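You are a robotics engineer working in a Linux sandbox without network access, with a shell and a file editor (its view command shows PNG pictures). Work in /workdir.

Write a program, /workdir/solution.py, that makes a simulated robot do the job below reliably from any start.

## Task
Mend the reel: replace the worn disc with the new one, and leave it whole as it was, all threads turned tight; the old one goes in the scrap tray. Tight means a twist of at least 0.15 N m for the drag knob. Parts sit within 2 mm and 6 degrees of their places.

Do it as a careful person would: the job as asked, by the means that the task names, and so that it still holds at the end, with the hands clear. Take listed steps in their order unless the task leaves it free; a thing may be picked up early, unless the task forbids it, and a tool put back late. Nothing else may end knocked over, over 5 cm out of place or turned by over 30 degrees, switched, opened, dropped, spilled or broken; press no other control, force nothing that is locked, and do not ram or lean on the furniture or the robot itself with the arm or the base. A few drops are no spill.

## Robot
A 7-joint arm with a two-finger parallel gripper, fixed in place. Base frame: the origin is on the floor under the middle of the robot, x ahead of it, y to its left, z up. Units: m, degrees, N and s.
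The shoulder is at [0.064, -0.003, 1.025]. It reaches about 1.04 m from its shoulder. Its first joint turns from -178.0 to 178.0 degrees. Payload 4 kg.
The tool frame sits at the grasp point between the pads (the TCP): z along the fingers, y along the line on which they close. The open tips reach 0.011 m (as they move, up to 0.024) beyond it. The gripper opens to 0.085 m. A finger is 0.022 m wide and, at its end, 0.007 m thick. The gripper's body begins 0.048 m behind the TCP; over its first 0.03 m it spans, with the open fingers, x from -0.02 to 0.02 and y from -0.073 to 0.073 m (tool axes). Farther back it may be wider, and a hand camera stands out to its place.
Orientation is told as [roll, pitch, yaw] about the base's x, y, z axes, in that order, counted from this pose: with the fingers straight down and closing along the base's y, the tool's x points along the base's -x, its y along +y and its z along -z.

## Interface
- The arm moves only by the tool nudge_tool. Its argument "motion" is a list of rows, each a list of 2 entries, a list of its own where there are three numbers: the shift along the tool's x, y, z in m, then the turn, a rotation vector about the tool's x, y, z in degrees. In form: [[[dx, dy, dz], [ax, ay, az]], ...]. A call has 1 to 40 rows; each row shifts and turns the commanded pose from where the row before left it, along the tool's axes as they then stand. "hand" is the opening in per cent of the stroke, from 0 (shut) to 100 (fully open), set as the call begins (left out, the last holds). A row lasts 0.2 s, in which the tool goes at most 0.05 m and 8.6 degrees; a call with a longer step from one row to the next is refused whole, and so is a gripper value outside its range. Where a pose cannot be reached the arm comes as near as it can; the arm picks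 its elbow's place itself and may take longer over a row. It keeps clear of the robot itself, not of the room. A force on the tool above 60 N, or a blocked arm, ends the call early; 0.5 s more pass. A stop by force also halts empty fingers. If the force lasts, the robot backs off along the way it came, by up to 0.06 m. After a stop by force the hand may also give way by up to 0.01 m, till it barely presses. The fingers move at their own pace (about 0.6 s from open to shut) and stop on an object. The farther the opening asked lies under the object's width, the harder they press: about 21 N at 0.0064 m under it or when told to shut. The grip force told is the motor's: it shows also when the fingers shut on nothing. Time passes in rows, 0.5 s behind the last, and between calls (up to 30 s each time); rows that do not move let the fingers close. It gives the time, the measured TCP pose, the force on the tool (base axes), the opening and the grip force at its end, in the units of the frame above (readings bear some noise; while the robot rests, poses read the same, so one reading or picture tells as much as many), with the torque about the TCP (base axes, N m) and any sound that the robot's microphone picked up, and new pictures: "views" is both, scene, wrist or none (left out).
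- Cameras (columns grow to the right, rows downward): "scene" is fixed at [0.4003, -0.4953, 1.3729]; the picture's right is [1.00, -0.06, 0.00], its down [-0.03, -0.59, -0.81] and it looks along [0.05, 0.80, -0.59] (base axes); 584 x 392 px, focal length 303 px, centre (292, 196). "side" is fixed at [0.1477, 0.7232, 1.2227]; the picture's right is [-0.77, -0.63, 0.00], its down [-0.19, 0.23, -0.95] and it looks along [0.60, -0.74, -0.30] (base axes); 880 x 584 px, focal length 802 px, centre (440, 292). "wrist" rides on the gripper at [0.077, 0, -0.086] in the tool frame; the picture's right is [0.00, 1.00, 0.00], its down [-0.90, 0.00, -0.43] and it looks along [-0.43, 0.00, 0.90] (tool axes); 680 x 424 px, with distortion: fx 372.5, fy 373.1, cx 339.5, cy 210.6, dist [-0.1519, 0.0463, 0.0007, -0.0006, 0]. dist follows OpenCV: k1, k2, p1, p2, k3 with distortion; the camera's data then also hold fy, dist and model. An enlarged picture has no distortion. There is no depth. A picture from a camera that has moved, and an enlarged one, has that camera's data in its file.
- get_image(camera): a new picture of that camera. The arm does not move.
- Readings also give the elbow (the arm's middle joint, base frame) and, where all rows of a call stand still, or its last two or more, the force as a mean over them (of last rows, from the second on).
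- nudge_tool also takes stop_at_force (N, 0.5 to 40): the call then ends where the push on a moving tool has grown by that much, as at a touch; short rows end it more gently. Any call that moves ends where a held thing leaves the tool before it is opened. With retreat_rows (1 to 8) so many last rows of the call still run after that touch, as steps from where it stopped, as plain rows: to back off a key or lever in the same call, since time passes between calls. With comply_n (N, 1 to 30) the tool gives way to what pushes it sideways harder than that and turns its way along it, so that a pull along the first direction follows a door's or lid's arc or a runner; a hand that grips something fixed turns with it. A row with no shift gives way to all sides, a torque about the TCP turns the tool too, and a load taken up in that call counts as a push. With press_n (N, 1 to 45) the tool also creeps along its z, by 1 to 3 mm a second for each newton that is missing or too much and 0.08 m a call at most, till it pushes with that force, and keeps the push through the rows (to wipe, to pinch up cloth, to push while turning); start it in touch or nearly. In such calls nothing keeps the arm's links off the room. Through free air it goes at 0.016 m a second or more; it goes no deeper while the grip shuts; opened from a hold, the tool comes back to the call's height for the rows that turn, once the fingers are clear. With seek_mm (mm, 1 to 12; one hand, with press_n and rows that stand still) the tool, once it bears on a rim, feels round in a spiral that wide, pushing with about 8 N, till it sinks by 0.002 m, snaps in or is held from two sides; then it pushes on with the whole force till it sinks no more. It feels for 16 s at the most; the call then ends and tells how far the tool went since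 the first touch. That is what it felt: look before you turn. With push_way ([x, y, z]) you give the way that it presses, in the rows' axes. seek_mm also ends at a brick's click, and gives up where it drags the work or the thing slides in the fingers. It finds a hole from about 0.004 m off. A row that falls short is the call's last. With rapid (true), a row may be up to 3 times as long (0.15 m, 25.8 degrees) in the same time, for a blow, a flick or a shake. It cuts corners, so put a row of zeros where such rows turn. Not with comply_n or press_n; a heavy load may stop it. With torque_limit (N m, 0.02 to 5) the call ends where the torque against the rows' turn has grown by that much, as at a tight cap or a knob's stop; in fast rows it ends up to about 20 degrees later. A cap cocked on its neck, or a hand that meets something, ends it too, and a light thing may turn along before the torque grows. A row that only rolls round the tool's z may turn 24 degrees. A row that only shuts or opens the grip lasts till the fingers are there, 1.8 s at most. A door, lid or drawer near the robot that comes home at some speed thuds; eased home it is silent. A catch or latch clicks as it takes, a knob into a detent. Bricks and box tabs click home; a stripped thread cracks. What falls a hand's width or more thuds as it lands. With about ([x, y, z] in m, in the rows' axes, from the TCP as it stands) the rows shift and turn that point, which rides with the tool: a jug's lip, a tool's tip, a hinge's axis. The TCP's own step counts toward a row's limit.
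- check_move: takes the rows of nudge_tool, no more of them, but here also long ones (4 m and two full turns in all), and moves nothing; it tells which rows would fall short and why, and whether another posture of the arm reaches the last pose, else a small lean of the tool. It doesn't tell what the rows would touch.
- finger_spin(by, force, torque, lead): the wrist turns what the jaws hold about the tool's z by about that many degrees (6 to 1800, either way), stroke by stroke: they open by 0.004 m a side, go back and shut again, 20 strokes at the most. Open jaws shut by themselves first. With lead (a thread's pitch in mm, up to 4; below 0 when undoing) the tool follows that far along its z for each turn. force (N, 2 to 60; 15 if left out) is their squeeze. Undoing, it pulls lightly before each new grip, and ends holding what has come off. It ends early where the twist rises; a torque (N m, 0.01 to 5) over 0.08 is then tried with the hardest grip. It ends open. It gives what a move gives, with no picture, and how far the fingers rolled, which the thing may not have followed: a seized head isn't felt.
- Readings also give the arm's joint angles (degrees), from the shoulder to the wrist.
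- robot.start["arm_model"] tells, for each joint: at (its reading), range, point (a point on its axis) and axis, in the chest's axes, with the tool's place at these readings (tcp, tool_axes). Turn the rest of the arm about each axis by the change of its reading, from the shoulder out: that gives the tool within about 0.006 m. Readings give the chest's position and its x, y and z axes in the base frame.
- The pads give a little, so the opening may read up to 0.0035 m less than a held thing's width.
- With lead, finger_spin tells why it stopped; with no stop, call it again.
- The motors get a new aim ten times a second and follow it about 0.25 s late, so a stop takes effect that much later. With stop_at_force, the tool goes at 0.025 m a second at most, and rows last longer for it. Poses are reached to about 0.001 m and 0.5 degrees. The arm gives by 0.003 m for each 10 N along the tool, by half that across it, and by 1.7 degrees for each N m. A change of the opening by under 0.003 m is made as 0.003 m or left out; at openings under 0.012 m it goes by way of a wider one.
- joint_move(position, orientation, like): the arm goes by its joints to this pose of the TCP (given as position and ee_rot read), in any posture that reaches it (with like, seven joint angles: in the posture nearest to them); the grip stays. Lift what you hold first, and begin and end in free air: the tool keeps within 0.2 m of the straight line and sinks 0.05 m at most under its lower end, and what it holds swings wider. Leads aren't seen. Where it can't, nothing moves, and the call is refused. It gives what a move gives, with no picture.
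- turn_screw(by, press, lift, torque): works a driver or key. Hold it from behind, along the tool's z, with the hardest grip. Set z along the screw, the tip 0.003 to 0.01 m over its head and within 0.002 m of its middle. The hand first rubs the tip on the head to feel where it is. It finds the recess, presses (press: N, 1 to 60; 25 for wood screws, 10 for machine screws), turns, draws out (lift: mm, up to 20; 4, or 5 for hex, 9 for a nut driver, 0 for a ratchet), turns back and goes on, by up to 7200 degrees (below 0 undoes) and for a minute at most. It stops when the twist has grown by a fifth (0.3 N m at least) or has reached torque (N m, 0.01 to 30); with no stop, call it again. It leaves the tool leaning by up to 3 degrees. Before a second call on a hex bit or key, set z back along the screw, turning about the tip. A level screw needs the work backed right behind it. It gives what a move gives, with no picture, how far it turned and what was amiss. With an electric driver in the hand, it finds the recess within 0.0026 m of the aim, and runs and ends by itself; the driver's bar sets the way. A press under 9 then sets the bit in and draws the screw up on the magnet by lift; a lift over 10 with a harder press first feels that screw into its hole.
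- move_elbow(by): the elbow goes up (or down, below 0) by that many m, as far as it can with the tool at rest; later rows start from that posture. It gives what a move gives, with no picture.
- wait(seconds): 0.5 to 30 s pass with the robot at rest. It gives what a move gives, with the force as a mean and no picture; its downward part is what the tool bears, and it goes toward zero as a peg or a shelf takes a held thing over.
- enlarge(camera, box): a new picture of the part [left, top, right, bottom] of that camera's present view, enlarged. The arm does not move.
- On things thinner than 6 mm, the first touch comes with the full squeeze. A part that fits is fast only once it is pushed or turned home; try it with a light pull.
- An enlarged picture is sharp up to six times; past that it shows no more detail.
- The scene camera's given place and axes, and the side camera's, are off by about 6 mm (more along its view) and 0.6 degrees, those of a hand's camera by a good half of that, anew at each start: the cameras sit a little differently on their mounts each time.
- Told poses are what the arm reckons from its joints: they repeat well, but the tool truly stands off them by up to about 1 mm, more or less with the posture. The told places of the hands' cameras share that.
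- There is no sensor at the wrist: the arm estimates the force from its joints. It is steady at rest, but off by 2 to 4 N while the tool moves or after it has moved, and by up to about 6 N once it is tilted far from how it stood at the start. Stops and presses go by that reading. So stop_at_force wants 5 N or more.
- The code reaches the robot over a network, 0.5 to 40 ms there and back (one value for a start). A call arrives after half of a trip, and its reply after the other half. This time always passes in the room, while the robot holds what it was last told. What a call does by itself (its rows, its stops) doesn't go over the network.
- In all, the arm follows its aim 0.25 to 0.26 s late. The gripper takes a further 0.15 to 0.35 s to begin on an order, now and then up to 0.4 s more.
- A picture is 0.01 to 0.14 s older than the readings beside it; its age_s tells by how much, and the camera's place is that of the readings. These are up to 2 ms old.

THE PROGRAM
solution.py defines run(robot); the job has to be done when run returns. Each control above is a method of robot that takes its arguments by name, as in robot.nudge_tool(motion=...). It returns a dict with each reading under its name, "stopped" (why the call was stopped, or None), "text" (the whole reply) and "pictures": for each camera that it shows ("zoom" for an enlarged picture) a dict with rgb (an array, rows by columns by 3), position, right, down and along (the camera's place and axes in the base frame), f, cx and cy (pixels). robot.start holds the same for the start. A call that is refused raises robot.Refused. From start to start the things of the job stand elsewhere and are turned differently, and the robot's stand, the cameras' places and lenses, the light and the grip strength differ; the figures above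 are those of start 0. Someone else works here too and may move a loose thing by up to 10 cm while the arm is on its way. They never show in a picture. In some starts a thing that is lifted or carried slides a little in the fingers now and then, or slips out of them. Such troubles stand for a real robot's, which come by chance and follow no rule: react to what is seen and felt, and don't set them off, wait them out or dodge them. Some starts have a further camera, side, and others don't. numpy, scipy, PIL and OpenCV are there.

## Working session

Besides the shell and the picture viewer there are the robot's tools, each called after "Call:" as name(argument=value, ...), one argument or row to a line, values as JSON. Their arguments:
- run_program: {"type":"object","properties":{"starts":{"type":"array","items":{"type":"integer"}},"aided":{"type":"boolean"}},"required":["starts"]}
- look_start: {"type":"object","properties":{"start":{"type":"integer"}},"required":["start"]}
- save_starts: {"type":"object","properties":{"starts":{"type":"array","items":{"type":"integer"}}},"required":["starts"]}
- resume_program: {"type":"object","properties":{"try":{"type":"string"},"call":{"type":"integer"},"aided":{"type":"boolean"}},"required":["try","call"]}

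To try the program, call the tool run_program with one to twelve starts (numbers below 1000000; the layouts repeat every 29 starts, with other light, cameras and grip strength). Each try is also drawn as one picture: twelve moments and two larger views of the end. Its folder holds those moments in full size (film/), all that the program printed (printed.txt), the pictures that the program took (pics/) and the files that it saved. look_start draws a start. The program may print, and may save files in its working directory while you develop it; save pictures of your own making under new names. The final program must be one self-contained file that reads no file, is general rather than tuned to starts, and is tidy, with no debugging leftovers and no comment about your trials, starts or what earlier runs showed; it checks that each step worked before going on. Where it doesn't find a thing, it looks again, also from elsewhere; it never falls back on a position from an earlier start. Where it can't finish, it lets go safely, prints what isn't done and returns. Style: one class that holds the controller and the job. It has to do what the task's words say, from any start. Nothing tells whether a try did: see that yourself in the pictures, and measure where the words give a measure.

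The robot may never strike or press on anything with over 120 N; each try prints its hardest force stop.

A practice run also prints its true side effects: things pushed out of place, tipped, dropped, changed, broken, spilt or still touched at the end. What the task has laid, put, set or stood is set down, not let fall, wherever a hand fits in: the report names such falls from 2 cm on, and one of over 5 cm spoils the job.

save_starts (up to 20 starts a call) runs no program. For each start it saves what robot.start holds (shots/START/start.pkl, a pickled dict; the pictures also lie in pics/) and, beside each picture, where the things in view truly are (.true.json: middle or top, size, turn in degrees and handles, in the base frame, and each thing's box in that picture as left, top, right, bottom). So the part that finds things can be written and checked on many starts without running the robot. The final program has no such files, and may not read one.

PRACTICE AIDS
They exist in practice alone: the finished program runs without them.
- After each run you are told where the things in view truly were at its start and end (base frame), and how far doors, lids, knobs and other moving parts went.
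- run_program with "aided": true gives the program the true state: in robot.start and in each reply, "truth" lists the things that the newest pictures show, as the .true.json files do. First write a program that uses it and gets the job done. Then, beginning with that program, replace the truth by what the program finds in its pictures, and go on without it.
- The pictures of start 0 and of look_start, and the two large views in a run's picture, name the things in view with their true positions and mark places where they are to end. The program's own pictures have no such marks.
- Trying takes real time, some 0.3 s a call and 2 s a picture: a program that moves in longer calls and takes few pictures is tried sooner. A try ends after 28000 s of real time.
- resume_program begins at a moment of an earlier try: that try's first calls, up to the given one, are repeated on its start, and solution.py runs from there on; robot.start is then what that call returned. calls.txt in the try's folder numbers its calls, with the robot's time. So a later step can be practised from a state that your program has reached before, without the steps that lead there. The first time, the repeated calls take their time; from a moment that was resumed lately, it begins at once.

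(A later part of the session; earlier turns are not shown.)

```bash
cd /workdir; cat dev/part1.py
```

```text
"""Replace the worn drag disc of a fly reel, by sight of the wrist camera and by touch."""
from contextlib import suppress
from functools import lru_cache
from itertools import chain, product
from types import SimpleNamespace as Record

import cv2
import numpy as np
from scipy.optimize import least_squares
from scipy.spatial.transform import Rotation

UP = np.array([0.0, 0.0, 1.0])
FLAT = np.array([1.0, 1.0, 0.0])
DOWN = np.diag([-1.0, 1.0, -1.0])   # the tool's axes with the fingers down, at yaw 0
STILL = [[0, 0, 0], [0, 0, 0]]
STROKE = 0.085
TIP_REACH = 0.024                   # from the TCP to the fingertips, at the openings used here
SPINDLE_TOP = 0.116                 # over the bench
TIGHT = 0.28                        # N m on the drag knob
CLEAR, FAINT = 0.55, 0.35            # scores of a sure sighting, and of one worth a closer look
LOOKOUTS = [(0.62, 0.02), (0.6, 0.3), (0.6, -0.25), (0.42, 0.15), (0.42, -0.15)]
GRIP_BOX = [200, 170, 480, 345]     # the part of the wrist picture that shows a held thing
COLOURS = ("mat", "red", "cork", "brass", "steel", "black", "brown")
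RANDOM = np.random.default_rng(0)

# The round parts, in mm about their own axis with the foot at height 0.
#   solids: cylinders (radius, from, to)     rings: circles that show as edges (radius, height)
#   faces: (colour, radius, height)          seat: the foot's height over the bench, on the reel
#   width: what the fingers grip             tip: the fingertips' height over the foot
#   smooth: the share of the rings that are true circles, where one is toothed
DISC = dict(solids=[(35.5, 0, 4), (10.5, 4, 17.5)], rings=[(5.5, 16.6), (10.4, 17.4), (35.5, 4), (5.5, 0)],
            seat=36, width=21.3, tip=5.5)
SHAPES = {
    "drag knob": dict(
        solids=[(17, 0, 15.5), (15.8, 15, 18)], rings=[(10.2, 18), (10.2, 18), (16.2, 17.4), (17.2, 1)],
        faces=[("brass", 6, 18), ("black", 13, 18), ("black", 17, 8), ("black", 11, 0)],
        seat=104, width=34, tip=2),
    "drag collar": dict(
        solids=[(13.9, 0, 12)], rings=[(3.5, 11.2), (13.9, 11.7), (13.9, 0.5), (3.5, 0)],
        faces=[("red", 9, 12), ("red", 13.9, 6), ("red", 9, 0)],
        seat=92, width=27.5, tip=1),
    "line spool": dict(
        solids=[(52, 31, 33.6), (17, 33, 45), (50, 0, 3), (38, 3, 31)],
        rings=[(52, 33.4), (52, 33.4), (16.7, 44.9), (5.6, 43.8), (50, 2), (18, 0)],
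        faces=[("brass", 11, 45), ("brass", 20, 33.6), ("brass", 47, 33.6), ("brass", 30, 0), ("brass", 45, 0)],
        seat=48, width=33.5, tip=34.5),
    "ratchet plate": dict(
        solids=[(41, 0, 4), (17, 4, 16)], rings=[(11.5, 15), (16.8, 15.6), (40.5, 3), (11.5, 1)],
        faces=[("steel", 14.5, 16), ("steel", 24, 4), ("steel", 35, 4), ("steel", 18, 0), ("steel", 33, 0)],
        seat=40, width=33.5, tip=5, smooth=0.72),
    "worn disc": dict(DISC, faces=[("brass", 8.5, 17.5), ("brown", 20, 4), ("brown", 31, 4), ("brown", 25, 0)]),
    "new disc": dict(DISC, faces=[("brass", 8.5, 17.5), ("cork", 20, 4), ("cork", 31, 4), ("cork", 25, 0)]),
    "whole reel": dict(
        solids=[(52, 31, 33.6), (17, 33, 74)], rings=[(52, 33.4), (52, 33.4), (10.2, 74), (16.5, 73)],
        faces=[("brass", 6, 74), ("black", 13.5, 74), ("brass", 24, 33.6), ("brass", 47, 33.6)],
        seat=48, width=34, tip=58),
}
PARTS = {name: Record(name=name, solids=np.array(shape["solids"]) / 1e3,
                      radius=max(solid[0] for solid in shape["solids"]) / 1e3,
                      height=max(solid[2] for solid in shape["solids"]) / 1e3,
                      **{key: shape[key] / 1e3 for key in ("seat", "width", "tip")})
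         for name, shape in SHAPES.items()}
KNOB, COLLAR, SPOOL, PLATE, WORN_DISC, NEW_DISC, REEL = PARTS.values()
HANDLE_SWEEP = (0.048, 0.033, 0.054)   # the cylinder in which the spool's two handles stand
# The reel's block, brackets, clamps and foot, the foot toward +x: (x from, x to, half width, top).
REEL_BOXES = np.array([(-75, 75, 85, 30), (-16, 16, 110, 10), (-16, 16, 80, 48), (56, 74, 36, 70)]) / 1e3
TRAY_HALF, TRAY_FLOOR, TRAY_RIM = np.array([0.065, 0.06]), 0.004, 0.022


# ---------------------------------------------------------------- geometry

def unit(v):
    return v / np.maximum(np.linalg.norm(v, axis=-1, keepdims=True), 1e-9)


def angle_between(a, b):
    return np.degrees(np.arccos(np.clip(a @ b, -1, 1)))


def gap(a, b):
    """The level distance between points."""
    return np.linalg.norm((a - b)[..., :2], axis=-1)


def wrap(degrees):
    return (degrees + 180) % 360 - 180


def turn(axis, degrees):
    return Rotation.from_rotvec(np.multiply.outer(degrees, axis), degrees=True).as_matrix()


def swing(axis):
    """The shortest turn that takes UP to axis."""
    return turn(unit(np.cross(UP, axis) + [1e-7, 0, 0]), angle_between(UP, axis))


def attitude(yaw, up=UP):
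    """Tool axes with the fingers pointing against up."""
    return swing(up) @ turn(UP, yaw) @ DOWN


def pose_vector(position, axes):
    """A tool pose as position, yaw and lean, in which form poses blend well."""
    lean = swing(-axes[:, 2])
    level = lean.T @ axes @ DOWN
    return np.r_[position, np.degrees(np.arctan2(level[1, 0], level[0, 0])),
                 Rotation.from_matrix(lean).as_rotvec(degrees=True)[:2]]


def pose_axes(vector):
    return Rotation.from_rotvec([*vector[4:], 0], degrees=True).as_matrix() @ attitude(vector[3])


def circle(radius, height, count):
    angle = (np.arange(count) + 0.5) * 2 * np.pi / count
    return np.stack([radius * np.cos(angle), radius * np.sin(angle), np.full(count, height)], 1)


@lru_cache(maxsize=None)
def hand_pieces(opening):
    """Points (tool frame) that fill the hand's convex pieces: fingers, links, body and camera."""
    y = opening / 2
    tip = np.sqrt(0.0571 ** 2 - (y - 0.005) ** 2) - 0.0328
    finger = [(0.011, y, tip), (0.011, y + 0.008, tip), (0.012, y + 0.022, tip - 0.042), (0.012, y, tip - 0.042)]
    link = [(0.02, y + 0.002, tip - 0.04), (0.014, y + 0.033, tip - 0.046), (0.014, 0.052 + y / 2, -0.07),
            (0.02, 0.008, -0.07)]
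    pieces = [[(a * x, b * y, z) for x, y, z in piece for a in (-1, 1)] for piece in (finger, link) for b in (-1, 1)]
    body = [(-0.02, 0.02, -0.048), (0.02, 0.02, -0.048), (-0.06, 0.045, -0.1), (0.04, 0.045, -0.08)]
    camera = [(0.04, 0.04, -0.076), (0.11, 0.04, -0.076), (0.11, 0.04, -0.12)]
    pieces += [[(x, b * y, z) for x, y, z in piece for b in (-1, 1)] for piece in (body, camera)]
    return [np.unique([np.add(np.multiply(a, 1 - t), np.multiply(b, t)).round(4)
                       for a in piece for b in piece for t in (0.2, 0.4)], axis=0) for piece in pieces]


# ---------------------------------------------------------------- pictures

def log_colour(rgb):
    return np.log(cv2.GaussianBlur(rgb.astype(np.float32), (0, 0), 1.0) + 8)


def mat_colour(rgb):
    level = log_colour(rgb).reshape(-1, 3)
    greenness = level[:, 1] - level[:, [0, 2]].max(1)
    return np.median(level[greenness >= min(0.05, np.percentile(greenness, 80))], 0)


def colour_maps(rgb, mat):
    """One 0/1 map for each of COLOURS. Hues are taken against the mat's, which cancels the cast."""
    level = log_colour(rgb) - mat
    warm, cool, light = level[..., 0] - level[..., 1], level[..., 2] - level[..., 1], level[..., 1]
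    grey = (warm > 0.08) & (warm < 0.42) & (cool > 0.08)
    maps = dict(mat=(warm < 0.09) & (cool > -0.12) & (cool < 0.15),
                red=(warm > 0.75) & (cool > -0.1),
                cork=(warm > 0.33) & (warm < 0.75) & (cool > -0.36) & (cool < 0.0),
                brass=(warm > 0.1) & (warm < 0.75) & (cool < -0.05) | (rgb[..., 0] > 235),
                steel=grey, black=grey & (light < -0.1),
                brown=(warm > 0.22) & (warm < 0.55) & (cool > 0.0) & (cool < 0.3) & (light < 0.1))
    return np.stack([maps[colour] for colour in COLOURS])


def edge_field(rgb):
    """Edge directions as doubled-angle vectors, about 1 long on a clear edge of either sign."""
    level = cv2.GaussianBlur(np.log(rgb + 15), (0, 0), 1.0)
    dx, dy = cv2.Sobel(level, -1, 1, 0) / 8, cv2.Sobel(level, -1, 0, 1) / 8
    xx, yy, xy = (dx * dx).sum(2), (dy * dy).sum(2), (dx * dy).sum(2)
    norm = 0.7 * (xx + yy) + 0.6 * cv2.GaussianBlur(xx + yy, (0, 0), 3) + 0.001
    return np.dstack([(xx - yy) / norm, 2 * xy / norm])


def camera_of(picture, mount):
    """A picture's camera, corrected by its mount's error: a shift and a turn in its own axes."""
    axes = np.array([picture["right"], picture["down"], picture["along"]]).T
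    return Record(origin=picture["position"] + axes @ mount[:3],
                  axes=axes @ Rotation.from_rotvec(mount[3:]).as_matrix(),
                  focal=np.array([picture["f"], picture.get("fy", picture["f"])]),
                  centre=np.array([picture["cx"], picture["cy"]]),
                  distortion=np.array(picture.get("dist", np.zeros(5))))


def view_of(picture, mount, mat):
    """A picture's camera with its colour maps and its edges at four scales, what is in front left out."""
    view = camera_of(picture, mount)
    hidden = np.zeros(picture["rgb"].shape[:2], np.uint8)
    for piece in picture["in front"]:
        ahead = (piece - view.origin) @ view.axes[:, 2] > 0.03
        cv2.fillConvexPoly(hidden, cv2.convexHull(project(view, piece[ahead]).astype(np.int32)), 1)
    view.picture, view.shown, view.edges = picture, hidden == 0, []
    view.colours = colour_maps(picture["rgb"], mat) & view.shown
    rgb, shown = picture["rgb"].astype(np.float32), view.shown.astype(np.float32)
    for _ in range(4):
        view.edges.append(edge_field(rgb) * (shown > 0.8)[..., None])
        rgb, shown = cv2.pyrDown(rgb), cv2.pyrDown(shown)
    return view


def project(view, points):
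    """Pixels (column, row) of points in the base frame."""
    local = ((points - view.origin) @ view.axes).astype(np.float32)
    depth = np.maximum(local[..., 2], 0.01)
    x, y = local[..., 0] / depth, local[..., 1] / depth
    k1, k2, p1, p2, k3 = view.distortion.tolist()
    r = x * x + y * y
    gain = 1 + r * (k1 + r * (k2 + r * k3))
    x, y = x * gain + 2 * p1 * x * y + p2 * (r + 2 * x * x), y * gain + p1 * (r + 2 * y * y) + 2 * p2 * x * y
    return (np.stack([x, y], -1) * view.focal + view.centre).astype(np.float32)


def on_plane(view, pixels, height):
    """The points at that height which the pixels show."""
    flat = ((pixels - view.centre) / view.focal).reshape(-1, 1, 2)
    flat = cv2.undistortPoints(flat, np.eye(3), view.distortion)[:, 0]
    rays = np.c_[flat, np.ones(len(flat))] @ view.axes.T
    return view.origin + rays * ((height - view.origin[2]) / np.minimum(rays[:, 2], -0.01))[:, None]


def lookup(maps, pixels, *which):
    """The entries of 0/1 maps at the pixels; 0 outside."""
    rows, columns = maps.shape[-2:]
    x, y = np.rint(pixels[..., 0]).astype(int), np.rint(pixels[..., 1]).astype(int)
    inside = (x >= 0) & (x < columns) & (y >= 0) & (y < rows)
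    return inside & maps[(*which, np.clip(y, 0, rows - 1), np.clip(x, 0, columns - 1))]


def edge_at(view, points, tangents, blur):
    """How well the picture's edges run along the tangents, judged at a coarseness of blur metres."""
    pixels = project(view, points)
    along = project(view, points + 0.0005 * tangents) - pixels
    distance = np.linalg.norm(points[:, 0] - view.origin, axis=1).mean()
    level = int(np.clip(np.round(np.log2(blur / distance * view.focal[0])), 0, len(view.edges) - 1))
    field = cv2.remap(view.edges[level], pixels / 2 ** level, None, cv2.INTER_LINEAR)
    x, y = along[..., 0], along[..., 1]
    return (field[..., 0] * (y * y - x * x) - field[..., 1] * 2 * x * y) / (x * x + y * y + 1e-9)


def colour_weight(share):
    return np.clip(1.5 * share - 0.1, 0.1, 1)


def seed_pixels(view, colours, size, near, within, height):
    """The pixels round near where a thing of that size and these colours could have its middle."""
    own = view.colours[sorted(set(colours))].any(0).astype(np.float32)
    width = int(size / np.linalg.norm(view.origin - [*near[:2], height]) * view.focal[0]) + 1
    pixels = np.argwhere(cv2.blur(own, (width, width)) > 0.35)[:, ::-1]
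    return pixels[gap(on_plane(view, pixels, height), near) < within] if len(pixels) else pixels


def climb(score, best, spread, rounds=8):
    """The peak of score near best, by drawing samples ever closer round the best ones so far."""
    shape = np.eye(len(best))
    for _ in range(rounds):
        noise = np.r_[np.zeros((1, len(best))), RANDOM.normal(size=(160, len(best)))] @ shape
        scores = score(best + noise * spread)
        elite = noise[np.argsort(-scores)[:16]]
        best = best + elite[0] * spread
        shape = 0.35 * shape + 0.65 * np.linalg.cholesky(np.cov(elite.T) + 1e-6 * np.eye(len(best))).T
    return best, float(scores.max())


# ---------------------------------------------------------------- finding round parts

def in_sight(solids, points, eyes):
    """For each eye, which of the points no solid hides."""
    rays = eyes[:, None] - points
    clear = np.ones(rays.shape[:2], bool)
    nearest = -(points * rays)[..., :2].sum(-1) / (rays[..., :2] ** 2).sum(-1)
    for radius, low, high in solids:
        ends = np.sort([(z - points[:, 2]) / (rays[..., 2] + 1e-9) for z in (low + 1.2, high - 1.2)], 0)
        first, last = np.maximum(ends[0], 0), ends[1]
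        passing = points + np.clip(nearest, first, last)[..., None] * rays
        clear &= (first >= last) | (np.linalg.norm(passing[..., :2], axis=-1) > radius - 0.7)
    return clear


@lru_cache(maxsize=None)
def template(name, distance):
    """A part's edge and face points, and their weights for an eye in its x-z plane at each elevation."""
    shape = SHAPES[name]
    rings = np.concatenate([circle(r, z, 32) for r, z in shape["rings"]])
    walls = [(0, side * r, z) for r, low, high in shape["solids"] for side in (-1, 1)
             for z in np.arange(low + 2, high - 1, 3)]
    points, tangents = np.r_[rings, walls], np.r_[unit(np.cross(UP, rings)), [UP] * len(walls)]
    faces = np.concatenate([circle(r, z, 12) for _, r, z in shape["faces"]])
    elevation = np.radians(np.linspace(-89, 89, 90))
    eyes = distance * np.stack([np.cos(elevation), 0 * elevation, np.sin(elevation)], 1)
    edge_weight = in_sight(shape["solids"], points, eyes).astype(np.float32)
    edge_weight[:, len(rings):] *= np.cos(elevation)[:, None] ** 2
    face_weight = in_sight(shape["solids"], faces, eyes).astype(np.float32)
    return Record(points=points / 1e3, tangents=tangents, faces=faces / 1e3,
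                  colours=np.repeat([COLOURS.index(face[0]) for face in shape["faces"]], 12),
                  edge_weight=edge_weight / edge_weight.sum(1, keepdims=True) / shape.get("smooth", 1),
                  face_weight=face_weight / np.maximum(face_weight.sum(1, keepdims=True), 1))


def likeness(views, part, feet, axes, blur=None):
    """How well the part shows in the views at each pose: by colour, and with blur by its edges too."""
    total = 0
    for view in views:
        sight = view.origin - feet
        model = template(part.name, 30 * int(np.linalg.norm(sight, axis=1).mean() / 0.03 + 1))
        across = unit(np.cross(axes, sight))
        frames = np.stack([np.cross(across, axes), across, axes], 1)
        elevation = np.degrees(np.arcsin(np.clip((unit(sight) * axes).sum(1), -1, 1)))
        row = np.clip((elevation + 90) // 2, 0, 89).astype(int)
        pixels = project(view, feet[:, None] + model.faces @ frames)
        score = (lookup(view.colours, pixels, model.colours) * model.face_weight[row]).sum(1)
        if blur:
            edges = edge_at(view, feet[:, None] + model.points @ frames, model.tangents @ frames, blur)
            score = (edges * model.edge_weight[row]).sum(1) * colour_weight(score)
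        total = total + score
    return total / len(views)


def refine(views, part, foot, axis, shift, rise=0.0, lean=0.0):
    """The part's best pose within about shift (across its axis), rise (along it) and lean (rad)."""
    basis = swing(axis).T

    def poses(steps):
        axes = unit(axis + steps[:, 3:] @ basis[:2])
        return foot + steps[:, :3] @ basis + (axis - axes) * part.height * 0.8, axes

    step, spread, blur = np.zeros(5), np.array([shift, shift, rise, lean, lean]), 1
    while blur > 0.0002:
        blur = max(spread[0] / 2.5, 0.0002)
        step, score = climb(lambda steps: likeness(views, part, *poses(steps), blur), step, spread)
        spread = spread * [0.4, 0.4, 0.6, 0.6, 0.6]
    feet, axes = poses(step[None])
    return Record(foot=feet[0], axis=axes[0], score=score)


def search(views, part, near, within, low, high, upright=True):
    """The part's likeliest pose round near, its lowest point between the heights low and high."""
    view, half = views[0], part.height / 2
    colours = [COLOURS.index(face[0]) for face in SHAPES[part.name]["faces"]]
    pixels = seed_pixels(view, colours, 1.3 * part.radius, near, within + (high - low) / 2, (low + high) / 2 + half)
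    if not len(pixels):
        return Record(foot=np.array([*near[:2], low]), axis=UP, score=0.0)
    rising, leaning = float(high > low), float(not upright)
    count = int(8000 + 12000 * rising + 40000 * leaning)
    pixels = pixels[RANDOM.integers(len(pixels), size=count)] + RANDOM.uniform(-0.5, 0.5, (count, 2))
    axes = unit(UP * np.where(RANDOM.random((count, 1)) < 0.5, 1.5, 1e-3) + RANDOM.normal(size=(count, 3)) * leaning)
    depth = np.abs(axes[:, 2]) * half + np.hypot(axes[:, 0], axes[:, 1]) * part.radius * 0.8
    middles = on_plane(view, pixels, RANDOM.uniform(low, high, count) + depth)

    def allowed():
        return (gap(middles, near) < within) & (middles[:, 2] > low + half - 0.003) & (
            middles[:, 2] < high + half + 0.003 + part.radius * leaning)

    colour = likeness(views, part, middles - axes * half, axes) + RANDOM.uniform(0, 0.2, count)
    keep = np.argsort(-colour * allowed())[:count // 3]
    middles, axes, step = middles[keep], axes[keep], part.radius / 10 + 0.001
    for survivors in (400, 150, 60, 24):
        scores = np.concatenate([likeness(views, part, middles[i:i + 4000] - axes[i:i + 4000] * half,
                                          axes[i:i + 4000], step) for i in range(0, len(axes), 4000)])
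        order = np.argsort(-scores * allowed())
        cells = np.floor(np.c_[middles / (2 * step), axes / 0.3][order])
        keep = order[np.sort(np.unique(cells, axis=0, return_index=True)[1])[:survivors]]
        best = middles[keep[0]] - axes[keep[0]] * half, axes[keep[0]]
        step *= 0.7
        middles, axes = np.repeat(middles[keep], 16, 0), np.repeat(axes[keep], 16, 0)
        noise = RANDOM.normal(size=(3, len(axes), 3)) * step * (np.arange(len(axes)) % 16 > 0)[:, None]
        middles = middles + noise[0] * FLAT + unit(view.origin - middles) * noise[1, :, :1] * 2 * rising
        axes = unit(axes + noise[2] / part.radius * leaning)
    return refine(views, part, *best, min(2 * step, within / 2), 0.003 * rising, 0.08 * leaning)


# ---------------------------------------------------------------- finding things with a direction

def figure(lines, faces):
    """A model from straight edges (start, end) and coloured points (colour, x, y, z), all in mm."""
    lines = np.array(lines, float)
    return Record(points=np.concatenate([np.linspace(a, b, 2 + int(np.linalg.norm(b - a) / 8)) for a, b in lines]) / 1e3,
                  tangents=np.concatenate([[unit(b - a)] * (2 + int(np.linalg.norm(b - a) / 8)) for a, b in lines]),
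                  faces=np.array([face[1:] for face in faces]) / 1e3,
                  colours=np.array([COLOURS.index(face[0]) for face in faces]))


TRAY = figure([((s * 64, -45, 21), (s * 64, 45, 21)) for s in (-1, 1)]
              + [((-50, s * 59, 21), (50, s * 59, 21)) for s in (-1, 1)],
              [("steel", x, y, 4) for x in (-45, 0, 45) for y in (-42, 0, 42) if x or y]
              + [("mat", x, y, 0) for x in (-90, 0, 90) for y in (-85, 0, 85) if not (x and y) and (x or y)])
HANDLES = figure([(a + [s * 41, 0, 0], b + [s * 41, 0, 0]) for s in (-1, 1)
                  for a, b in zip(circle(6.1, 53.5, 12), np.roll(circle(6.1, 53.5, 12), 1, 0))],
                 [("steel", s * 41 + x, y, 53.5) for s in (-1, 1) for x, y, _ in circle(3, 0, 4)])
REEL_FOOT = figure([((68, -30, 70), (68, 30, 70)), ((72, -30, 60), (72, 30, 60))]
                   + [((-60, s * 85, 28), (60, s * 85, 28)) for s in (-1, 1)],
                   [("steel", 70, y, 68) for y in (-25, 0, 25)] + [("steel", 8, y, 46) for y in (-74, 74)])


def figure_likeness(view, model, places, turns, blur):
    """How well the model shows at each place, under each of the turn matrices."""
    frames = turns.transpose(0, 2, 1)
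    edges = edge_at(view, places[:, None] + model.points @ frames, model.tangents @ frames, blur).mean(1)
    pixels = project(view, places[:, None] + model.faces @ frames)
    return edges * colour_weight(lookup(view.colours, pixels, model.colours).mean(1))


def heading_of(views, model, foot, axis=UP):
    """By how many degrees the model is turned about the axis through foot."""
    angles = np.arange(-180.0, 180.0)
    turns = swing(axis) @ turn(UP, angles)
    scores = sum(figure_likeness(view, model, np.tile(foot, (360, 1)), turns, blur)
                 for view in views for blur in (0.0005, 0.0015))
    return angles[scores.argmax()]


def search_tray(view, near, within, bench):
    pixels = seed_pixels(view, [COLOURS.index("steel")], 0.1, near, within, bench)
    if not len(pixels):
        return Record(middle=near, heading=0.0, score=0.0)

    def score(rows, blur):
        return figure_likeness(view, TRAY, np.c_[rows[:, :2], np.full(len(rows), bench)], turn(UP, rows[:, 2]), blur)

    rows = np.c_[on_plane(view, pixels[RANDOM.integers(len(pixels), size=20000)], bench)[:, :2],
                 RANDOM.uniform(-90, 90, 20000)]
    peaks = [climb(lambda r: score(r, 0.003), row + [0, 0, quarter], np.array([0.006, 0.006, 5]), 4)[0]
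             for row in rows[np.argsort(-score(rows, 0.006))[:8]] for quarter in (0, 90)]
    best, peak = max((climb(lambda r: score(r, 0.001), row, np.array([0.003, 0.003, 2]), 5) for row in peaks),
                     key=lambda found: found[1])
    return Record(middle=np.array([*best[:2], bench]), heading=best[2], score=peak)
```

```bash
cd /workdir; cat dev/part2.py
```

```text
class ReelMender:
    """The arm's controller and the job. A step that fails raises RuntimeError and is begun anew."""

    def __init__(self, robot):
        self.robot = robot
        self.setbacks = (RuntimeError, robot.Refused)
        arm = robot.start["arm_model"]
        joints = np.array(arm["point"])
        self.shoulder = np.add(robot.start["chest position"], [*joints[0, :2], joints[1, 2]])
        self.arm_length = np.linalg.norm(joints[[3, 5]] - joints[[1, 3]], axis=1).sum() - 0.008
        self.hand_length = np.linalg.norm(arm["tcp"] - joints[5])
        self.mount = np.zeros(6)    # the error of the wrist camera's mount
        self.mat = None             # the mat's colour
        self.base = None            # where the spindle's axis meets the bench
        self.reel_heading = 0.0
        self.spool_heading = 0.0
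        self.floor = None           # maps of the bench round the reel
        self.tray = None
        self.places = {}            # name -> where that part was last known to be
        self.held = None            # the part in the hand, with its pose in the tool frame
        self.read(robot.start)

    # ------------------------------------------------------------ moving

    def read(self, reply):
        self.tcp = np.array(reply["position"])
        self.axes = Rotation.from_euler("xyz", reply["ee_rot"], degrees=True).as_matrix() @ DOWN
        self.opening, self.joints = reply["opening"], reply["joint angles"]
        self.stopped = reply["stopped"] or ""
        if self.held and (self.opening < self.held.part.width - 0.004 or "left the tool" in self.stopped):
            raise RuntimeError(f"the {self.forget_held().name} slipped from the fingers")

    def nudge(self, rows, opening=None, **options):
        if opening is not None:
            options["hand"] = float(np.clip(100 * opening / STROKE, 0, 100))
        for first in range(0, len(rows), 40):
            self.read(self.robot.nudge_tool(motion=rows[first:first + 40], **options))
            if self.stopped:
                break

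    def shift(self, vector, step=0.01, **options):
        """Move straight by a vector in the base frame, without turning."""
        count = int(np.linalg.norm(vector) / step) + 1
        self.nudge([[(vector @ self.axes / count).tolist(), [0, 0, 0]]] * count, **options)

    def course(self, position, axes):
        """The tool's pose vector now and at a goal, turning the way that the last joint allows."""
        now, goal = pose_vector(self.tcp, self.axes), pose_vector(position, axes)
        goal[3] = now[3] + wrap(goal[3] - now[3] + self.joints[6]) - self.joints[6]
        return now, goal

    def follow(self, way, step=0.032, **options):
        """Go through the pose vectors; without a force stop, the tool has to arrive."""
        poses = [way[0]]
        for a, b in zip(way, way[1:]):
            turning = abs(b[3] - a[3]) + np.linalg.norm(b[4:] - a[4:])
            count = int(np.ceil(max(np.linalg.norm(b[:3] - a[:3]) / step, turning / 8)))
            poses += list(np.linspace(a, b, count + 1)[1:])
        rows = [[((b - a)[:3] @ pose_axes(a)).tolist(),
                 Rotation.from_matrix(pose_axes(a).T @ pose_axes(b)).as_rotvec(degrees=True).tolist()]
                for a, b in zip(poses, poses[1:])]
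        self.nudge(rows or [STILL], **options)
        if "stop_at_force" not in options and np.linalg.norm(self.tcp - way[-1][:3]) > 0.004:
            raise RuntimeError("the arm did not get where it should")

    def move(self, position, axes, **options):
        self.follow(self.course(position, axes), **options)

    def travel(self, position, axes, opening=None):
        """Go to a pose, no higher than it takes to pass over everything on the way."""
        now, goal = self.course(position, axes)
        length = gap(now[:3], goal[:3])
        turning = abs(goal[3] - now[3]) + np.linalg.norm(goal[4:] - now[4:])
        way = np.linspace(now, goal, int(max(length / 0.02, turning / 7.9)) + 2)
        points = self.hand_points(max(self.opening, opening or 0))
        needed = [pose[2] + 0.012 - self.headroom(pose[:3], pose_axes(pose), points) for pose in way]
        needed = np.r_[np.maximum(needed, min(now[2], goal[2])), now[2], goal[2]]
        along = np.linspace(0, length, len(way))
        way[:, 2] = (needed - 1.2 * np.abs(along[:, None] - np.r_[along, 0, length])).max(1)
        self.follow([now, *way, goal], opening=opening)

    def reaches(self, position, axes):
        """Whether the arm reaches this pose, and can draw back from it along the fingers."""
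        wrists = position - np.outer([self.hand_length, self.hand_length + 0.06], axes[:, 2])
        return np.linalg.norm(wrists - self.shoulder, axis=1).max() < self.arm_length

    def leanings(self, point):
        """Directions for the hand's back, from upright to leaning ever more toward the robot."""
        inward = unit((self.shoulder - point) * FLAT)
        return [UP * np.cos(lean) + inward * np.sin(lean) for lean in np.radians(np.arange(0, 45, 2))]

    def stance(self, position, yaw):
        for up in self.leanings(position):
            if self.reaches(position, attitude(yaw, up)):
                return attitude(yaw, up)
        raise RuntimeError("a place is out of reach")

    # ------------------------------------------------------------ what stands where

    def hand_points(self, opening):
        """Points (tool frame) of the hand and of what it holds."""
        points = np.concatenate(hand_pieces(round(min(opening, STROKE), 3)))
        return np.r_[points, self.held_outline()] if self.held else points

    def held_outline(self):
        rings = [circle(r * share, z, 24) for r, low, high in self.held.part.solids
                 for z in (low, high) for share in (0.2, 0.6, 1)]
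        return self.held.foot + np.concatenate(rings) @ swing(self.held.axis).T

    def skyline(self, points, but=None, margin=0.006):
        """The height of what stands under each point, leaving out one part."""
        local = (points - self.base) @ turn(UP, self.reel_heading)
        radius = gap(points, self.base)
        tops = [(radius < 0.005 + margin) * SPINDLE_TOP, (radius < 0.058) * WORN_DISC.seat,
                (np.abs(radius - 0.055) < 0.003 + margin) * SPOOL.seat]
        tops += [((local[..., 0] > near - margin) & (local[..., 0] < far + margin)
                  & (np.abs(local[..., 1]) < half + margin)) * top for near, far, half, top in REEL_BOXES]
        if self.tray:
            outside = (np.abs((points - self.tray.middle) @ turn(UP, self.tray.heading))[..., :2] - TRAY_HALF).max(-1)
            tops += [(outside < 0) * TRAY_FLOOR, (np.abs(outside + 0.003) < 0.003 + margin) * TRAY_RIM]
        for name, pose in self.places.items():
            if PARTS[name] is but or self.held and PARTS[name] is self.held.part:
                continue
            slant = np.linalg.norm(pose.axis[:2])
            for r, low, high in list(PARTS[name].solids) + [HANDLE_SWEEP] * (PARTS[name] is SPOOL):
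                middle, half = pose.foot + pose.axis * (low + high) / 2, (high - low) / 2
                top = middle[2] + half * abs(pose.axis[2]) + r * slant - self.base[2]
                tops.append((gap(points, middle) < r + half * slant + margin) * top)
        return self.base[2] + np.max(tops, 0)

    def headroom(self, position, axes, points, **options):
        points = position + points @ axes.T
        return (points[:, 2] - self.skyline(points, **options)).min()

    def map_floor(self, views):
        """Map how far each place round the reel is from anything but mat, and what is strange there."""
        cells = self.base + np.dstack([*np.mgrid[-100:101, -100:101] * 0.005, np.zeros((201, 201))])
        free, shown = np.zeros((2, 201, 201), bool)
        for view in views:
            ahead = unit(cells - view.origin) @ view.axes[:, 2] > 0.6
            free |= ahead & lookup(view.colours, project(view, cells), COLOURS.index("mat"))
            shown |= ahead & lookup(view.shown, project(view, cells))
        free = cv2.medianBlur(free.astype(np.uint8), 5)
        known = self.skyline(cells, margin=0.025) > self.base[2]
        self.floor = Record(cells=cells, room=0.005 * cv2.distanceTransform(free, cv2.DIST_L2, 5),
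                            strange=shown & (free == 0) & ~known)

    def crowding(self, position, axes, points):
        """The share of the hand that would be over strange things, which may be tall."""
        cells = (position + points @ axes.T - self.base)[:, 1::-1] / 0.005 + 100
        return lookup(self.floor.strange, cells).mean()

    def on_spindle(self, part, pose):
        return gap(pose.foot, self.base) < 0.008 and pose.foot[2] < self.base[2] + SPINDLE_TOP and pose.axis[2] > 0.8

    def seated(self, part, pose):
        return self.on_spindle(part, pose) and abs(pose.foot[2] - self.base[2] - part.seat) < 0.003

    def standing(self, pose):
        return pose.axis[2] > 0.999 and pose.foot[2] < self.base[2] + TRAY_FLOOR + 0.001

    def in_tray(self, part, pose):
        local = (pose.foot + pose.axis * part.height / 2 - self.tray.middle) @ turn(UP, self.tray.heading)
        return (np.abs(local[:2]) < TRAY_HALF - 0.032).all() and local[2] < TRAY_RIM

    # ------------------------------------------------------------ looking

    def picture(self, box=None):
        reply = self.robot.enlarge(camera="wrist", box=box) if box else self.robot.get_image(camera="wrist")
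        picture = dict(next(iter(reply["pictures"].values())))
        front = hand_pieces(round(min(self.opening, STROKE), 3))[:4]
        front = front + [self.held_outline()] if self.held and not box else front
        picture["in front"] = [self.tcp + piece @ self.axes.T for piece in front]
        return picture

    def see(self, box=None):
        picture = self.picture(box)
        if self.mat is None:
            self.mat = mat_colour(picture["rgb"])
        return view_of(picture, self.mount, self.mat)

    def look_at(self, point, height, yaw=180):
        position = point + UP * height
        self.travel(position, self.stance(position, yaw), STROKE)
        return self.see()

    def overview(self, x, y):
        position = np.array([x, y, self.shoulder[2] + 0.135])
        axes = attitude(180, self.leanings(position)[11])
        if self.base is None:
            self.move(position, axes, opening=STROKE)
        else:
            self.travel(position, axes, STROKE)
        return self.see()

    def look_round(self, point):
        """Views for a search: over the point first, then from higher up, then of the whole bench."""
        point = np.array([*point[:2], self.base[2]])
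        for height, yaw in ((0.175, 180), (0.3, 180), (0.3, 110)):
            with suppress(*self.setbacks):
                yield self.look_at(point, height, yaw)
        for x, y in LOOKOUTS:
            yield self.overview(x, y)

    def spot_on_spindle(self, view, part):
        heights = np.arange(part.seat - 0.003, SPINDLE_TOP, 0.0003)
        feet = self.base + np.outer(heights, UP)
        foot = feet[likeness([view], part, feet, np.tile(UP, (len(feet), 1)), 0.0005).argmax()]
        close = refine([view], part, foot, UP, 0.0004)
        return Record(foot=foot, axis=UP, score=close.score * (gap(close.foot, foot) < 0.0015))

    def spot_on_bench(self, view, part):
        rough = search([view], part, self.base, 1.0, self.base[2], self.base[2])
        under = rough.foot + np.r_[circle(part.radius - 0.004, 0, 24), circle(0.005, 0, 4)]
        support = self.skyline(under, but=part, margin=0).max()
        pose = refine([view], part, np.array([*rough.foot[:2], support]), UP, 0.002)
        pose.score *= self.standing(pose)
        return pose

    def examine(self, part, rough):
        """The pose of a part that may lie anyhow, from two close views."""
        middle = rough.foot + rough.axis * part.height / 2
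        views = [self.look_at(middle, 0.1 + part.radius / 2, yaw) for yaw in (140, 220)]
        pose = search(views, part, middle, 0.04, self.base[2], self.base[2] + SPINDLE_TOP, upright=False)
        for plain in (self.spot_on_bench(views[1], part), self.spot_on_spindle(views[1], part)):
            plain.score = min(plain.score, likeness(views, part, plain.foot[None], UP[None], 0.0006)[0] + 0.1)
            if plain.score > pose.score - 0.05:
                pose = plain
        return pose, views

    def find(self, part):
        """Look for a part, beginning where it was last known to be."""
        for view in self.look_round(self.places[part.name].foot):
            pose, views = max(self.spot_on_spindle(view, part), self.spot_on_bench(view, part), key=lambda p: p.score), [view]
            if pose.score < CLEAR:
                pose = search([view], part, self.base, 1.0, self.base[2], self.base[2] + 0.09, upright=False)
                if pose.score < FAINT:
                    continue
                pose, views = self.examine(part, pose)
            elif np.linalg.norm(view.origin - pose.foot) > 0.33:
                pose, views = self.examine(part, pose)
            if pose.score > CLEAR:
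                pose.heading = heading_of(views, HANDLES, pose.foot, pose.axis) if part is SPOOL else None
                self.places[part.name] = pose
                return pose
        raise RuntimeError(f"the {part.name} is nowhere to be seen")

    def find_tray(self, views):
        for view in views:
            self.tray = search_tray(view, self.base, 1.0, self.base[2])
            if self.tray.score > CLEAR:
                return
        self.tray = None
        raise RuntimeError("the scrap tray is nowhere to be seen")

    # ------------------------------------------------------------ the survey

    def survey(self):
        """Find the reel, calibrate the camera on its knob, and map what stands round it."""
        self.base = None
        self.read(self.robot.joint_move(position=[0.5, 0.05, self.shoulder[2] + 0.125], orientation=[0, 0, 180],
                                        like=[0, 30, 0, 70, 0, 80, 0]))
        for x, y in LOOKOUTS:
            views = [self.overview(x, y)]
            reel = search(views, REEL, self.tcp, 0.7, self.shoulder[2] - 0.4, self.shoulder[2] - 0.1)
            if reel.score > CLEAR:
                break
        else:
            raise RuntimeError("the reel is nowhere to be seen")
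        self.stack_at(reel.foot - UP * REEL.seat)
        views.append(self.overview(self.base[0] - 0.12, self.base[1] + 0.1))
        views += self.calibrate()
        views = [view_of(view.picture, self.mount, self.mat) for view in views]
        self.reel_heading = heading_of(views[2:], REEL_FOOT, self.base)
        self.spool_heading = heading_of(views[2:], HANDLES, self.places[SPOOL.name].foot)
        self.find_tray(chain(views[:2], self.look_round(self.base)))
        disc = max((self.spot_on_bench(view, NEW_DISC) for view in views[:2]), key=lambda pose: pose.score)
        self.places[NEW_DISC.name] = disc
< truncated lines 281-296 >
...def misfit(x):
                cameras = [camera_of(view.picture, x[:6]) for view in views]
                error = np.array([(x[6:] - camera.origin) @ camera.axes for camera in cameras]) - sightings
                rays = unit(np.array(sightings))
                error -= 0.9 * rays * (error * rays).sum(1, keepdims=True)
                return np.r_[error.ravel() / 0.0003, x[:3] / 0.004, x[3:6] / 0.008, (x[8] - np.array(touched)) / 0.0001]

            fit = least_squares(misfit, np.r_[self.mount, self.base + rise], loss="soft_l1", x_scale=0.001)
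            self.mount = fit.x[:6]
            self.stack_at(fit.x[6:] - rise)

        for yaw, x, y, height in ((180, -0.02, 0, 0.1), (180, 0, 0, 0.045), (90, 0, 0, 0.045), (90, -0.04, 0.04, 0.09),
                                  (180, -0.03, -0.05, 0.07), (270, -0.03, -0.04, 0.09), (270, 0, 0, 0.045)):
            view = self.look_at(self.base + rise + [x, y, 0], height, yaw)
            foot = self.base + UP * KNOB.seat
            knob = search([view], KNOB, foot, 0.025, foot[2] - 0.02, foot[2] + 0.02)
            if knob.score > CLEAR:
                views.append(view)
                sightings.append((knob.foot + UP * KNOB.height - view.origin) @ view.axes)
                solve([])
        if len(views) < 5:
            raise RuntimeError("the drag knob does not show clearly")
        solve([self.touch_knob()])
        return views

    def touch_knob(self):
        """The height of the knob's top, felt with the shut fingers."""
        self.travel(self.base + UP * (KNOB.seat + KNOB.height + TIP_REACH + 0.018), attitude(180), 0)
        self.shift(-0.03 * UP, 0.002, stop_at_force=6)
        felt, top = bool(self.stopped), self.tcp[2] - TIP_REACH
        self.shift(0.02 * UP)
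        if not felt:
            raise RuntimeError("the fingers did not meet the drag knob")
        return top

    # ------------------------------------------------------------ taking and setting down

    def held_pose(self):
        return Record(foot=self.tcp + self.axes @ self.held.foot, axis=self.axes @ self.held.axis)

    def note_held(self, part, pose):
        self.held = Record(part=part, foot=(pose.foot - self.tcp) @ self.axes, axis=pose.axis @ self.axes)

    def forget_held(self):
        part = self.held.part
        self.places[part.name], self.held = self.held_pose(), None
        return part

    def check_held(self):
        """See how the held part sits in the fingers now, as it may have slid."""
        view, part, known = self.see(GRIP_BOX), self.held.part, self.held_pose()
        pose = refine([view], part, known.foot, known.axis, 0.0015)
        slid = refine([view], part, pose.foot, pose.axis, 0.002, 0.003, 0.08)
        pose = slid if slid.score > 1.15 * pose.score else pose
        if pose.score < FAINT:
            raise RuntimeError(f"the {part.name} does not sit well in the fingers")
        self.note_held(part, pose)

    def plan_grasp(self, part, pose):
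        """The tool pose that takes the part with the most room round the hand and the least slant."""
        points = self.hand_points(part.width + 0.014)
        yaws = pose.heading + np.array([0, 180]) if part is SPOOL else np.arange(0, 360, 15)
        options = []
        for yaw, slant in product(yaws, (0, 6, -6, 12, -12, 20, -20, 30, -30)):
            axes = attitude(yaw, pose.axis) @ turn(np.array([0, 1.0, 0]), slant)
            height = part.tip + 0.011 * abs(np.sin(np.radians(slant)))
            position = pose.foot + pose.axis * height - axes[:, 2] * TIP_REACH
            twist = abs(wrap(pose_vector(position, axes)[3] - 180))
            if twist > 135 or not self.reaches(position, axes):
                continue
            if self.on_spindle(part, pose):
                options.append((abs(slant) + twist / 30, position, axes))
                continue
            room = min(self.headroom(position - axes[:, 2] * back, axes, points, but=part, margin=0.004)
                       for back in (0, 0.02, 0.05))
            cost = abs(slant) + twist / 30 + 3000 * max(0, -room) + 200 * self.crowding(position, axes, points)
            options.append((cost, position, axes))
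        if not options:
            raise RuntimeError(f"the {part.name} lies where the hand cannot take it")
        return min(options, key=lambda option: option[0])[1:]

    def pick(self, part, pose):
        """Grip the part, following it if it has been moved, and lift it clear."""
        for _ in range(4):
            position, axes = self.plan_grasp(part, pose)
            threaded = self.on_spindle(part, pose)
            back = max(0.03, self.base[2] + SPINDLE_TOP + 0.02 - pose.foot[2] - part.tip) if threaded else 0.055
            self.travel(position - axes[:, 2] * back, axes, part.width + 0.014)
            if threaded:
                break
            close = refine([self.see()], part, pose.foot, pose.axis, 0.002)
            if close.score > CLEAR and np.linalg.norm(close.foot - pose.foot) < 0.004:
                position, pose = position + close.foot - pose.foot, close
                break
            pose = self.find(part)
        else:
            raise RuntimeError(f"the {part.name} does not stay in its place")
        self.move(position, axes, step=0.005, stop_at_force=10)
        if np.linalg.norm(self.tcp - position) > 0.004:
            raise RuntimeError(f"the fingers met something on the way to the {part.name}")
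        if threaded and part is KNOB:
            pose = self.unscrew(pose)
        self.nudge([STILL], part.width - 0.01)
        if abs(self.opening - part.width) > 0.003:
            raise RuntimeError(f"the fingers missed the {part.name}")
        self.note_held(part, pose)
        self.lift_clear()

    def lift_clear(self):
        pose = self.held_pose()
        threaded = self.on_spindle(self.held.part, pose)
        self.shift(UP * (self.base[2] + SPINDLE_TOP + 0.008 - pose.foot[2] if threaded else 0.012), 0.006)

    def unscrew(self, pose):
        """Turn the knob off its thread; gives its pose as the fingers then hold it."""
        for _ in range(6):
            self.read(self.robot.finger_spin(by=-1440, lead=-1.0, force=20, torque=0.6))
            if "come off" in self.stopped:
                return Record(foot=self.tcp + self.axes[:, 2] * (TIP_REACH + KNOB.tip), axis=-self.axes[:, 2])
        raise RuntimeError("the drag knob has not come off")

    def holding_at(self, foot, yaw, up=UP):
        """The tool pose that puts the held part's foot there, its axis along up."""
        axes = swing(up) @ turn(UP, yaw) @ swing(DOWN @ self.held.axis).T @ DOWN
        return foot - axes @ self.held.foot, axes

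    def hover(self, spot, height, yaw=180):
        """Carry the held part to that height over the spot, tilting it only if the reach demands it."""
        for up in self.leanings(spot):
            position, axes = self.holding_at(spot + UP * (height + self.held.part.radius * np.linalg.norm(up[:2])), yaw, up)
            if self.reaches(position, axes):
                return self.travel(position, axes)
        raise RuntimeError("a place is out of reach")

    def set_down(self, depth):
        self.shift(-depth * UP, 0.002, stop_at_force=6)
        if not self.stopped:
            raise RuntimeError(f"nothing bears the {self.held.part.name}")
        self.release()

    def release(self):
        """Open the fingers and draw them back."""
        width = self.forget_held().width if self.held else self.opening
        self.nudge([STILL], width + 0.014)
        self.shift(-0.05 * self.axes[:, 2], 0.012)

    def parking_spot(self):
        """A free place near the reel for the held part, with room for the hand and a clear way there."""
        part, spots = self.held.part, self.floor.cells[::2, ::2].reshape(-1, 3)
        radius, distance = max(part.radius, 0.03), gap(spots, self.base)
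        room, detour = self.floor.room[::2, ::2].ravel() - radius, np.zeros(len(spots))
        others = [(pose.foot, max(PARTS[name].radius, 0.03)) for name, pose in self.places.items()
                  if name != part.name and gap(pose.foot, self.base) > 0.02]
        for foot, size in others + [(self.tray.middle, 0.09)] * bool(self.tray):
            room = np.minimum(room, gap(spots, foot) - radius - size)
            share = np.clip(((spots - self.base) @ ((foot - self.base) * FLAT)) / np.maximum(distance, 0.01) ** 2, 0, 1)
            passing = gap(self.base + share[:, None] * (spots - self.base), foot)
            detour += np.maximum(0, part.radius + size + 0.01 - passing)
        cost = distance + 2 * detour - 1.5 * np.minimum(room, 0.05)
        usable = (room > 0.02) & (np.abs(gap(spots, self.shoulder) - 0.5) < 0.16)
        points = self.hand_points(self.opening + 0.014)
        for spot in spots[usable][np.argsort(cost[usable])]:
            position, axes = self.holding_at(spot, 180)
            high = points[points[:, 2] < -0.01]
            if self.headroom(position, axes, high, margin=0.012) > 0.008 and not self.crowding(position, axes, points):
                return spot
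        raise RuntimeError(f"there is no room for the {part.name}")

    def park(self):
        self.hover(self.parking_spot(), 0.014)
        self.set_down(0.03)

    def fetch(self, part, pose):
        """Get the part squarely into the hand; one taken at a slant is stood up and taken again."""
        for _ in range(3):
            self.pick(part, pose)
            if self.held.axis[2] < -0.99:
                return
            self.park()
            pose = self.find(part)
        raise RuntimeError(f"the {part.name} cannot be taken squarely")

    # ------------------------------------------------------------ the steps of the job

    def take_off(self, part):
        for _ in range(3):
            pose = self.find(part)
            if self.standing(pose):
                return
            self.pick(part, pose)
            self.park()
        raise RuntimeError(f"the {part.name} does not stand on the bench")

    def scrap(self, part):
        if not self.tray:
            self.find_tray(self.look_round(self.base))
        pose = self.find(part)
        if self.in_tray(part, pose):
            return
        self.pick(part, pose)
        for _ in range(4):
            known = self.tray.middle
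            self.hover(known, 0.075)
            self.tray = search_tray(self.see(), known, 0.13, self.base[2])
            if self.tray.score < FAINT:
                self.tray = None
                raise RuntimeError("the scrap tray is not where it was")
            if gap(self.tray.middle, known) < 0.005:
                break
        self.hover(self.tray.middle, TRAY_FLOOR + 0.014)
        self.set_down(0.03)
        self.find_tray(self.look_round(self.tray.middle))
        if not self.in_tray(part, self.find(part)):
            raise RuntimeError(f"the {part.name} is not in the tray")

    def aim(self, yaw):
        """Bring the held part over the spindle's tip, true to its axis."""
        self.travel(*self.holding_at(self.base + UP * (SPINDLE_TOP + 0.012), yaw))
        self.check_held()
        self.move(*self.holding_at(self.base + UP * (SPINDLE_TOP + 0.003), yaw))

    def put_on(self, part):
        pose = self.find(part)
        if self.seated(part, pose) and (part is not SPOOL or abs(wrap(2 * (pose.heading - self.spool_heading))) < 8):
            return
        self.fetch(part, pose)
        self.aim(180 + wrap(2 * self.spool_heading) / 2 if part is SPOOL else 180)
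        seat = self.base[2] + part.seat
        for tries in range(3):
            if tries:
                self.nudge([STILL] * 10, press_n=12, seek_mm=3)
            self.shift(UP * (seat - 0.004 - self.held_pose().foot[2]), 0.003, stop_at_force=10)
            if self.held_pose().foot[2] < seat + 0.002:
                break
        else:
            raise RuntimeError(f"the {part.name} does not go down the spindle")
        self.release()
        if not self.seated(part, self.find(part)):
            raise RuntimeError(f"the {part.name} is not on its seat")

    def screw_on(self, part):
        pose = self.find(part)
        if not self.on_spindle(part, pose) or pose.axis[2] < 0.999 or self.crossed:
            self.fetch(part, pose)
            self.aim(270)
            self.shift(-0.014 * UP, 0.002, stop_at_force=6)
            self.nudge([[[0, 0, 0], [0, 0, 12]]] * 18, press_n=5)
            self.release()
            pose = self.find(part)
        self.crossed = True
        if not self.on_spindle(part, pose):
            raise RuntimeError("the drag knob has not caught its thread")
        self.travel(pose.foot + UP * (TIP_REACH + 0.04), attitude(180), part.width + 0.014)
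        for call in range(6):
            height = max(pose.foot[2] - 0.002 * call, self.base[2] + part.seat) + part.tip + TIP_REACH
            self.move(np.array([*self.base[:2], height]), attitude(pose_vector(self.tcp, self.axes)[3]), step=0.005, stop_at_force=10)
            self.read(self.robot.finger_spin(by=1440, lead=1.0, force=20, torque=TIGHT))
            if "torque" in self.stopped:
                break
        else:
            raise RuntimeError("the drag knob does not get tight")
        self.release()
        if abs(self.touch_knob() - self.base[2] - part.seat - part.height) > 0.001:
            raise RuntimeError("the drag knob is tight but not home")

    # ------------------------------------------------------------ the job

    def let_go(self):
        """Free the hand after a setback, setting down what it still holds."""
        if self.held:
            with suppress(*self.setbacks):
                self.lift_clear()
                self.park()
        if self.held:
            with suppress(*self.setbacks):
                self.shift(-0.2 * UP, 0.004, stop_at_force=6)
        with suppress(*self.setbacks):
            self.release()

    def persist(self, what, step, *parts):
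        for _ in range(6):
            try:
                step(*parts)
                return True
            except self.setbacks as setback:
                print(f"Setback in the step '{what}': {setback}.")
                self.let_go()
        return False

    def mend(self):
        self.crossed = False
        steps = [("find the reel", self.survey)]
        steps += [(f"take off the {part.name}", self.take_off, part) for part in (KNOB, COLLAR, SPOOL, PLATE)]
        steps += [("put the worn disc in the tray", self.scrap, WORN_DISC)]
        steps += [(f"put on the {part.name}", self.put_on, part) for part in (NEW_DISC, PLATE, SPOOL, COLLAR)]
        steps += [("screw the drag knob tight", self.screw_on, KNOB)]
        while steps and self.persist(*steps[0]):
            steps.pop(0)
        with suppress(*self.setbacks):
            self.shift(0.06 * UP, 0.02)
        print("Not done: " + "; ".join(step[0] for step in steps) + "." if steps else "The reel is mended.")


def run(robot):
    ReelMender(robot).mend()
```

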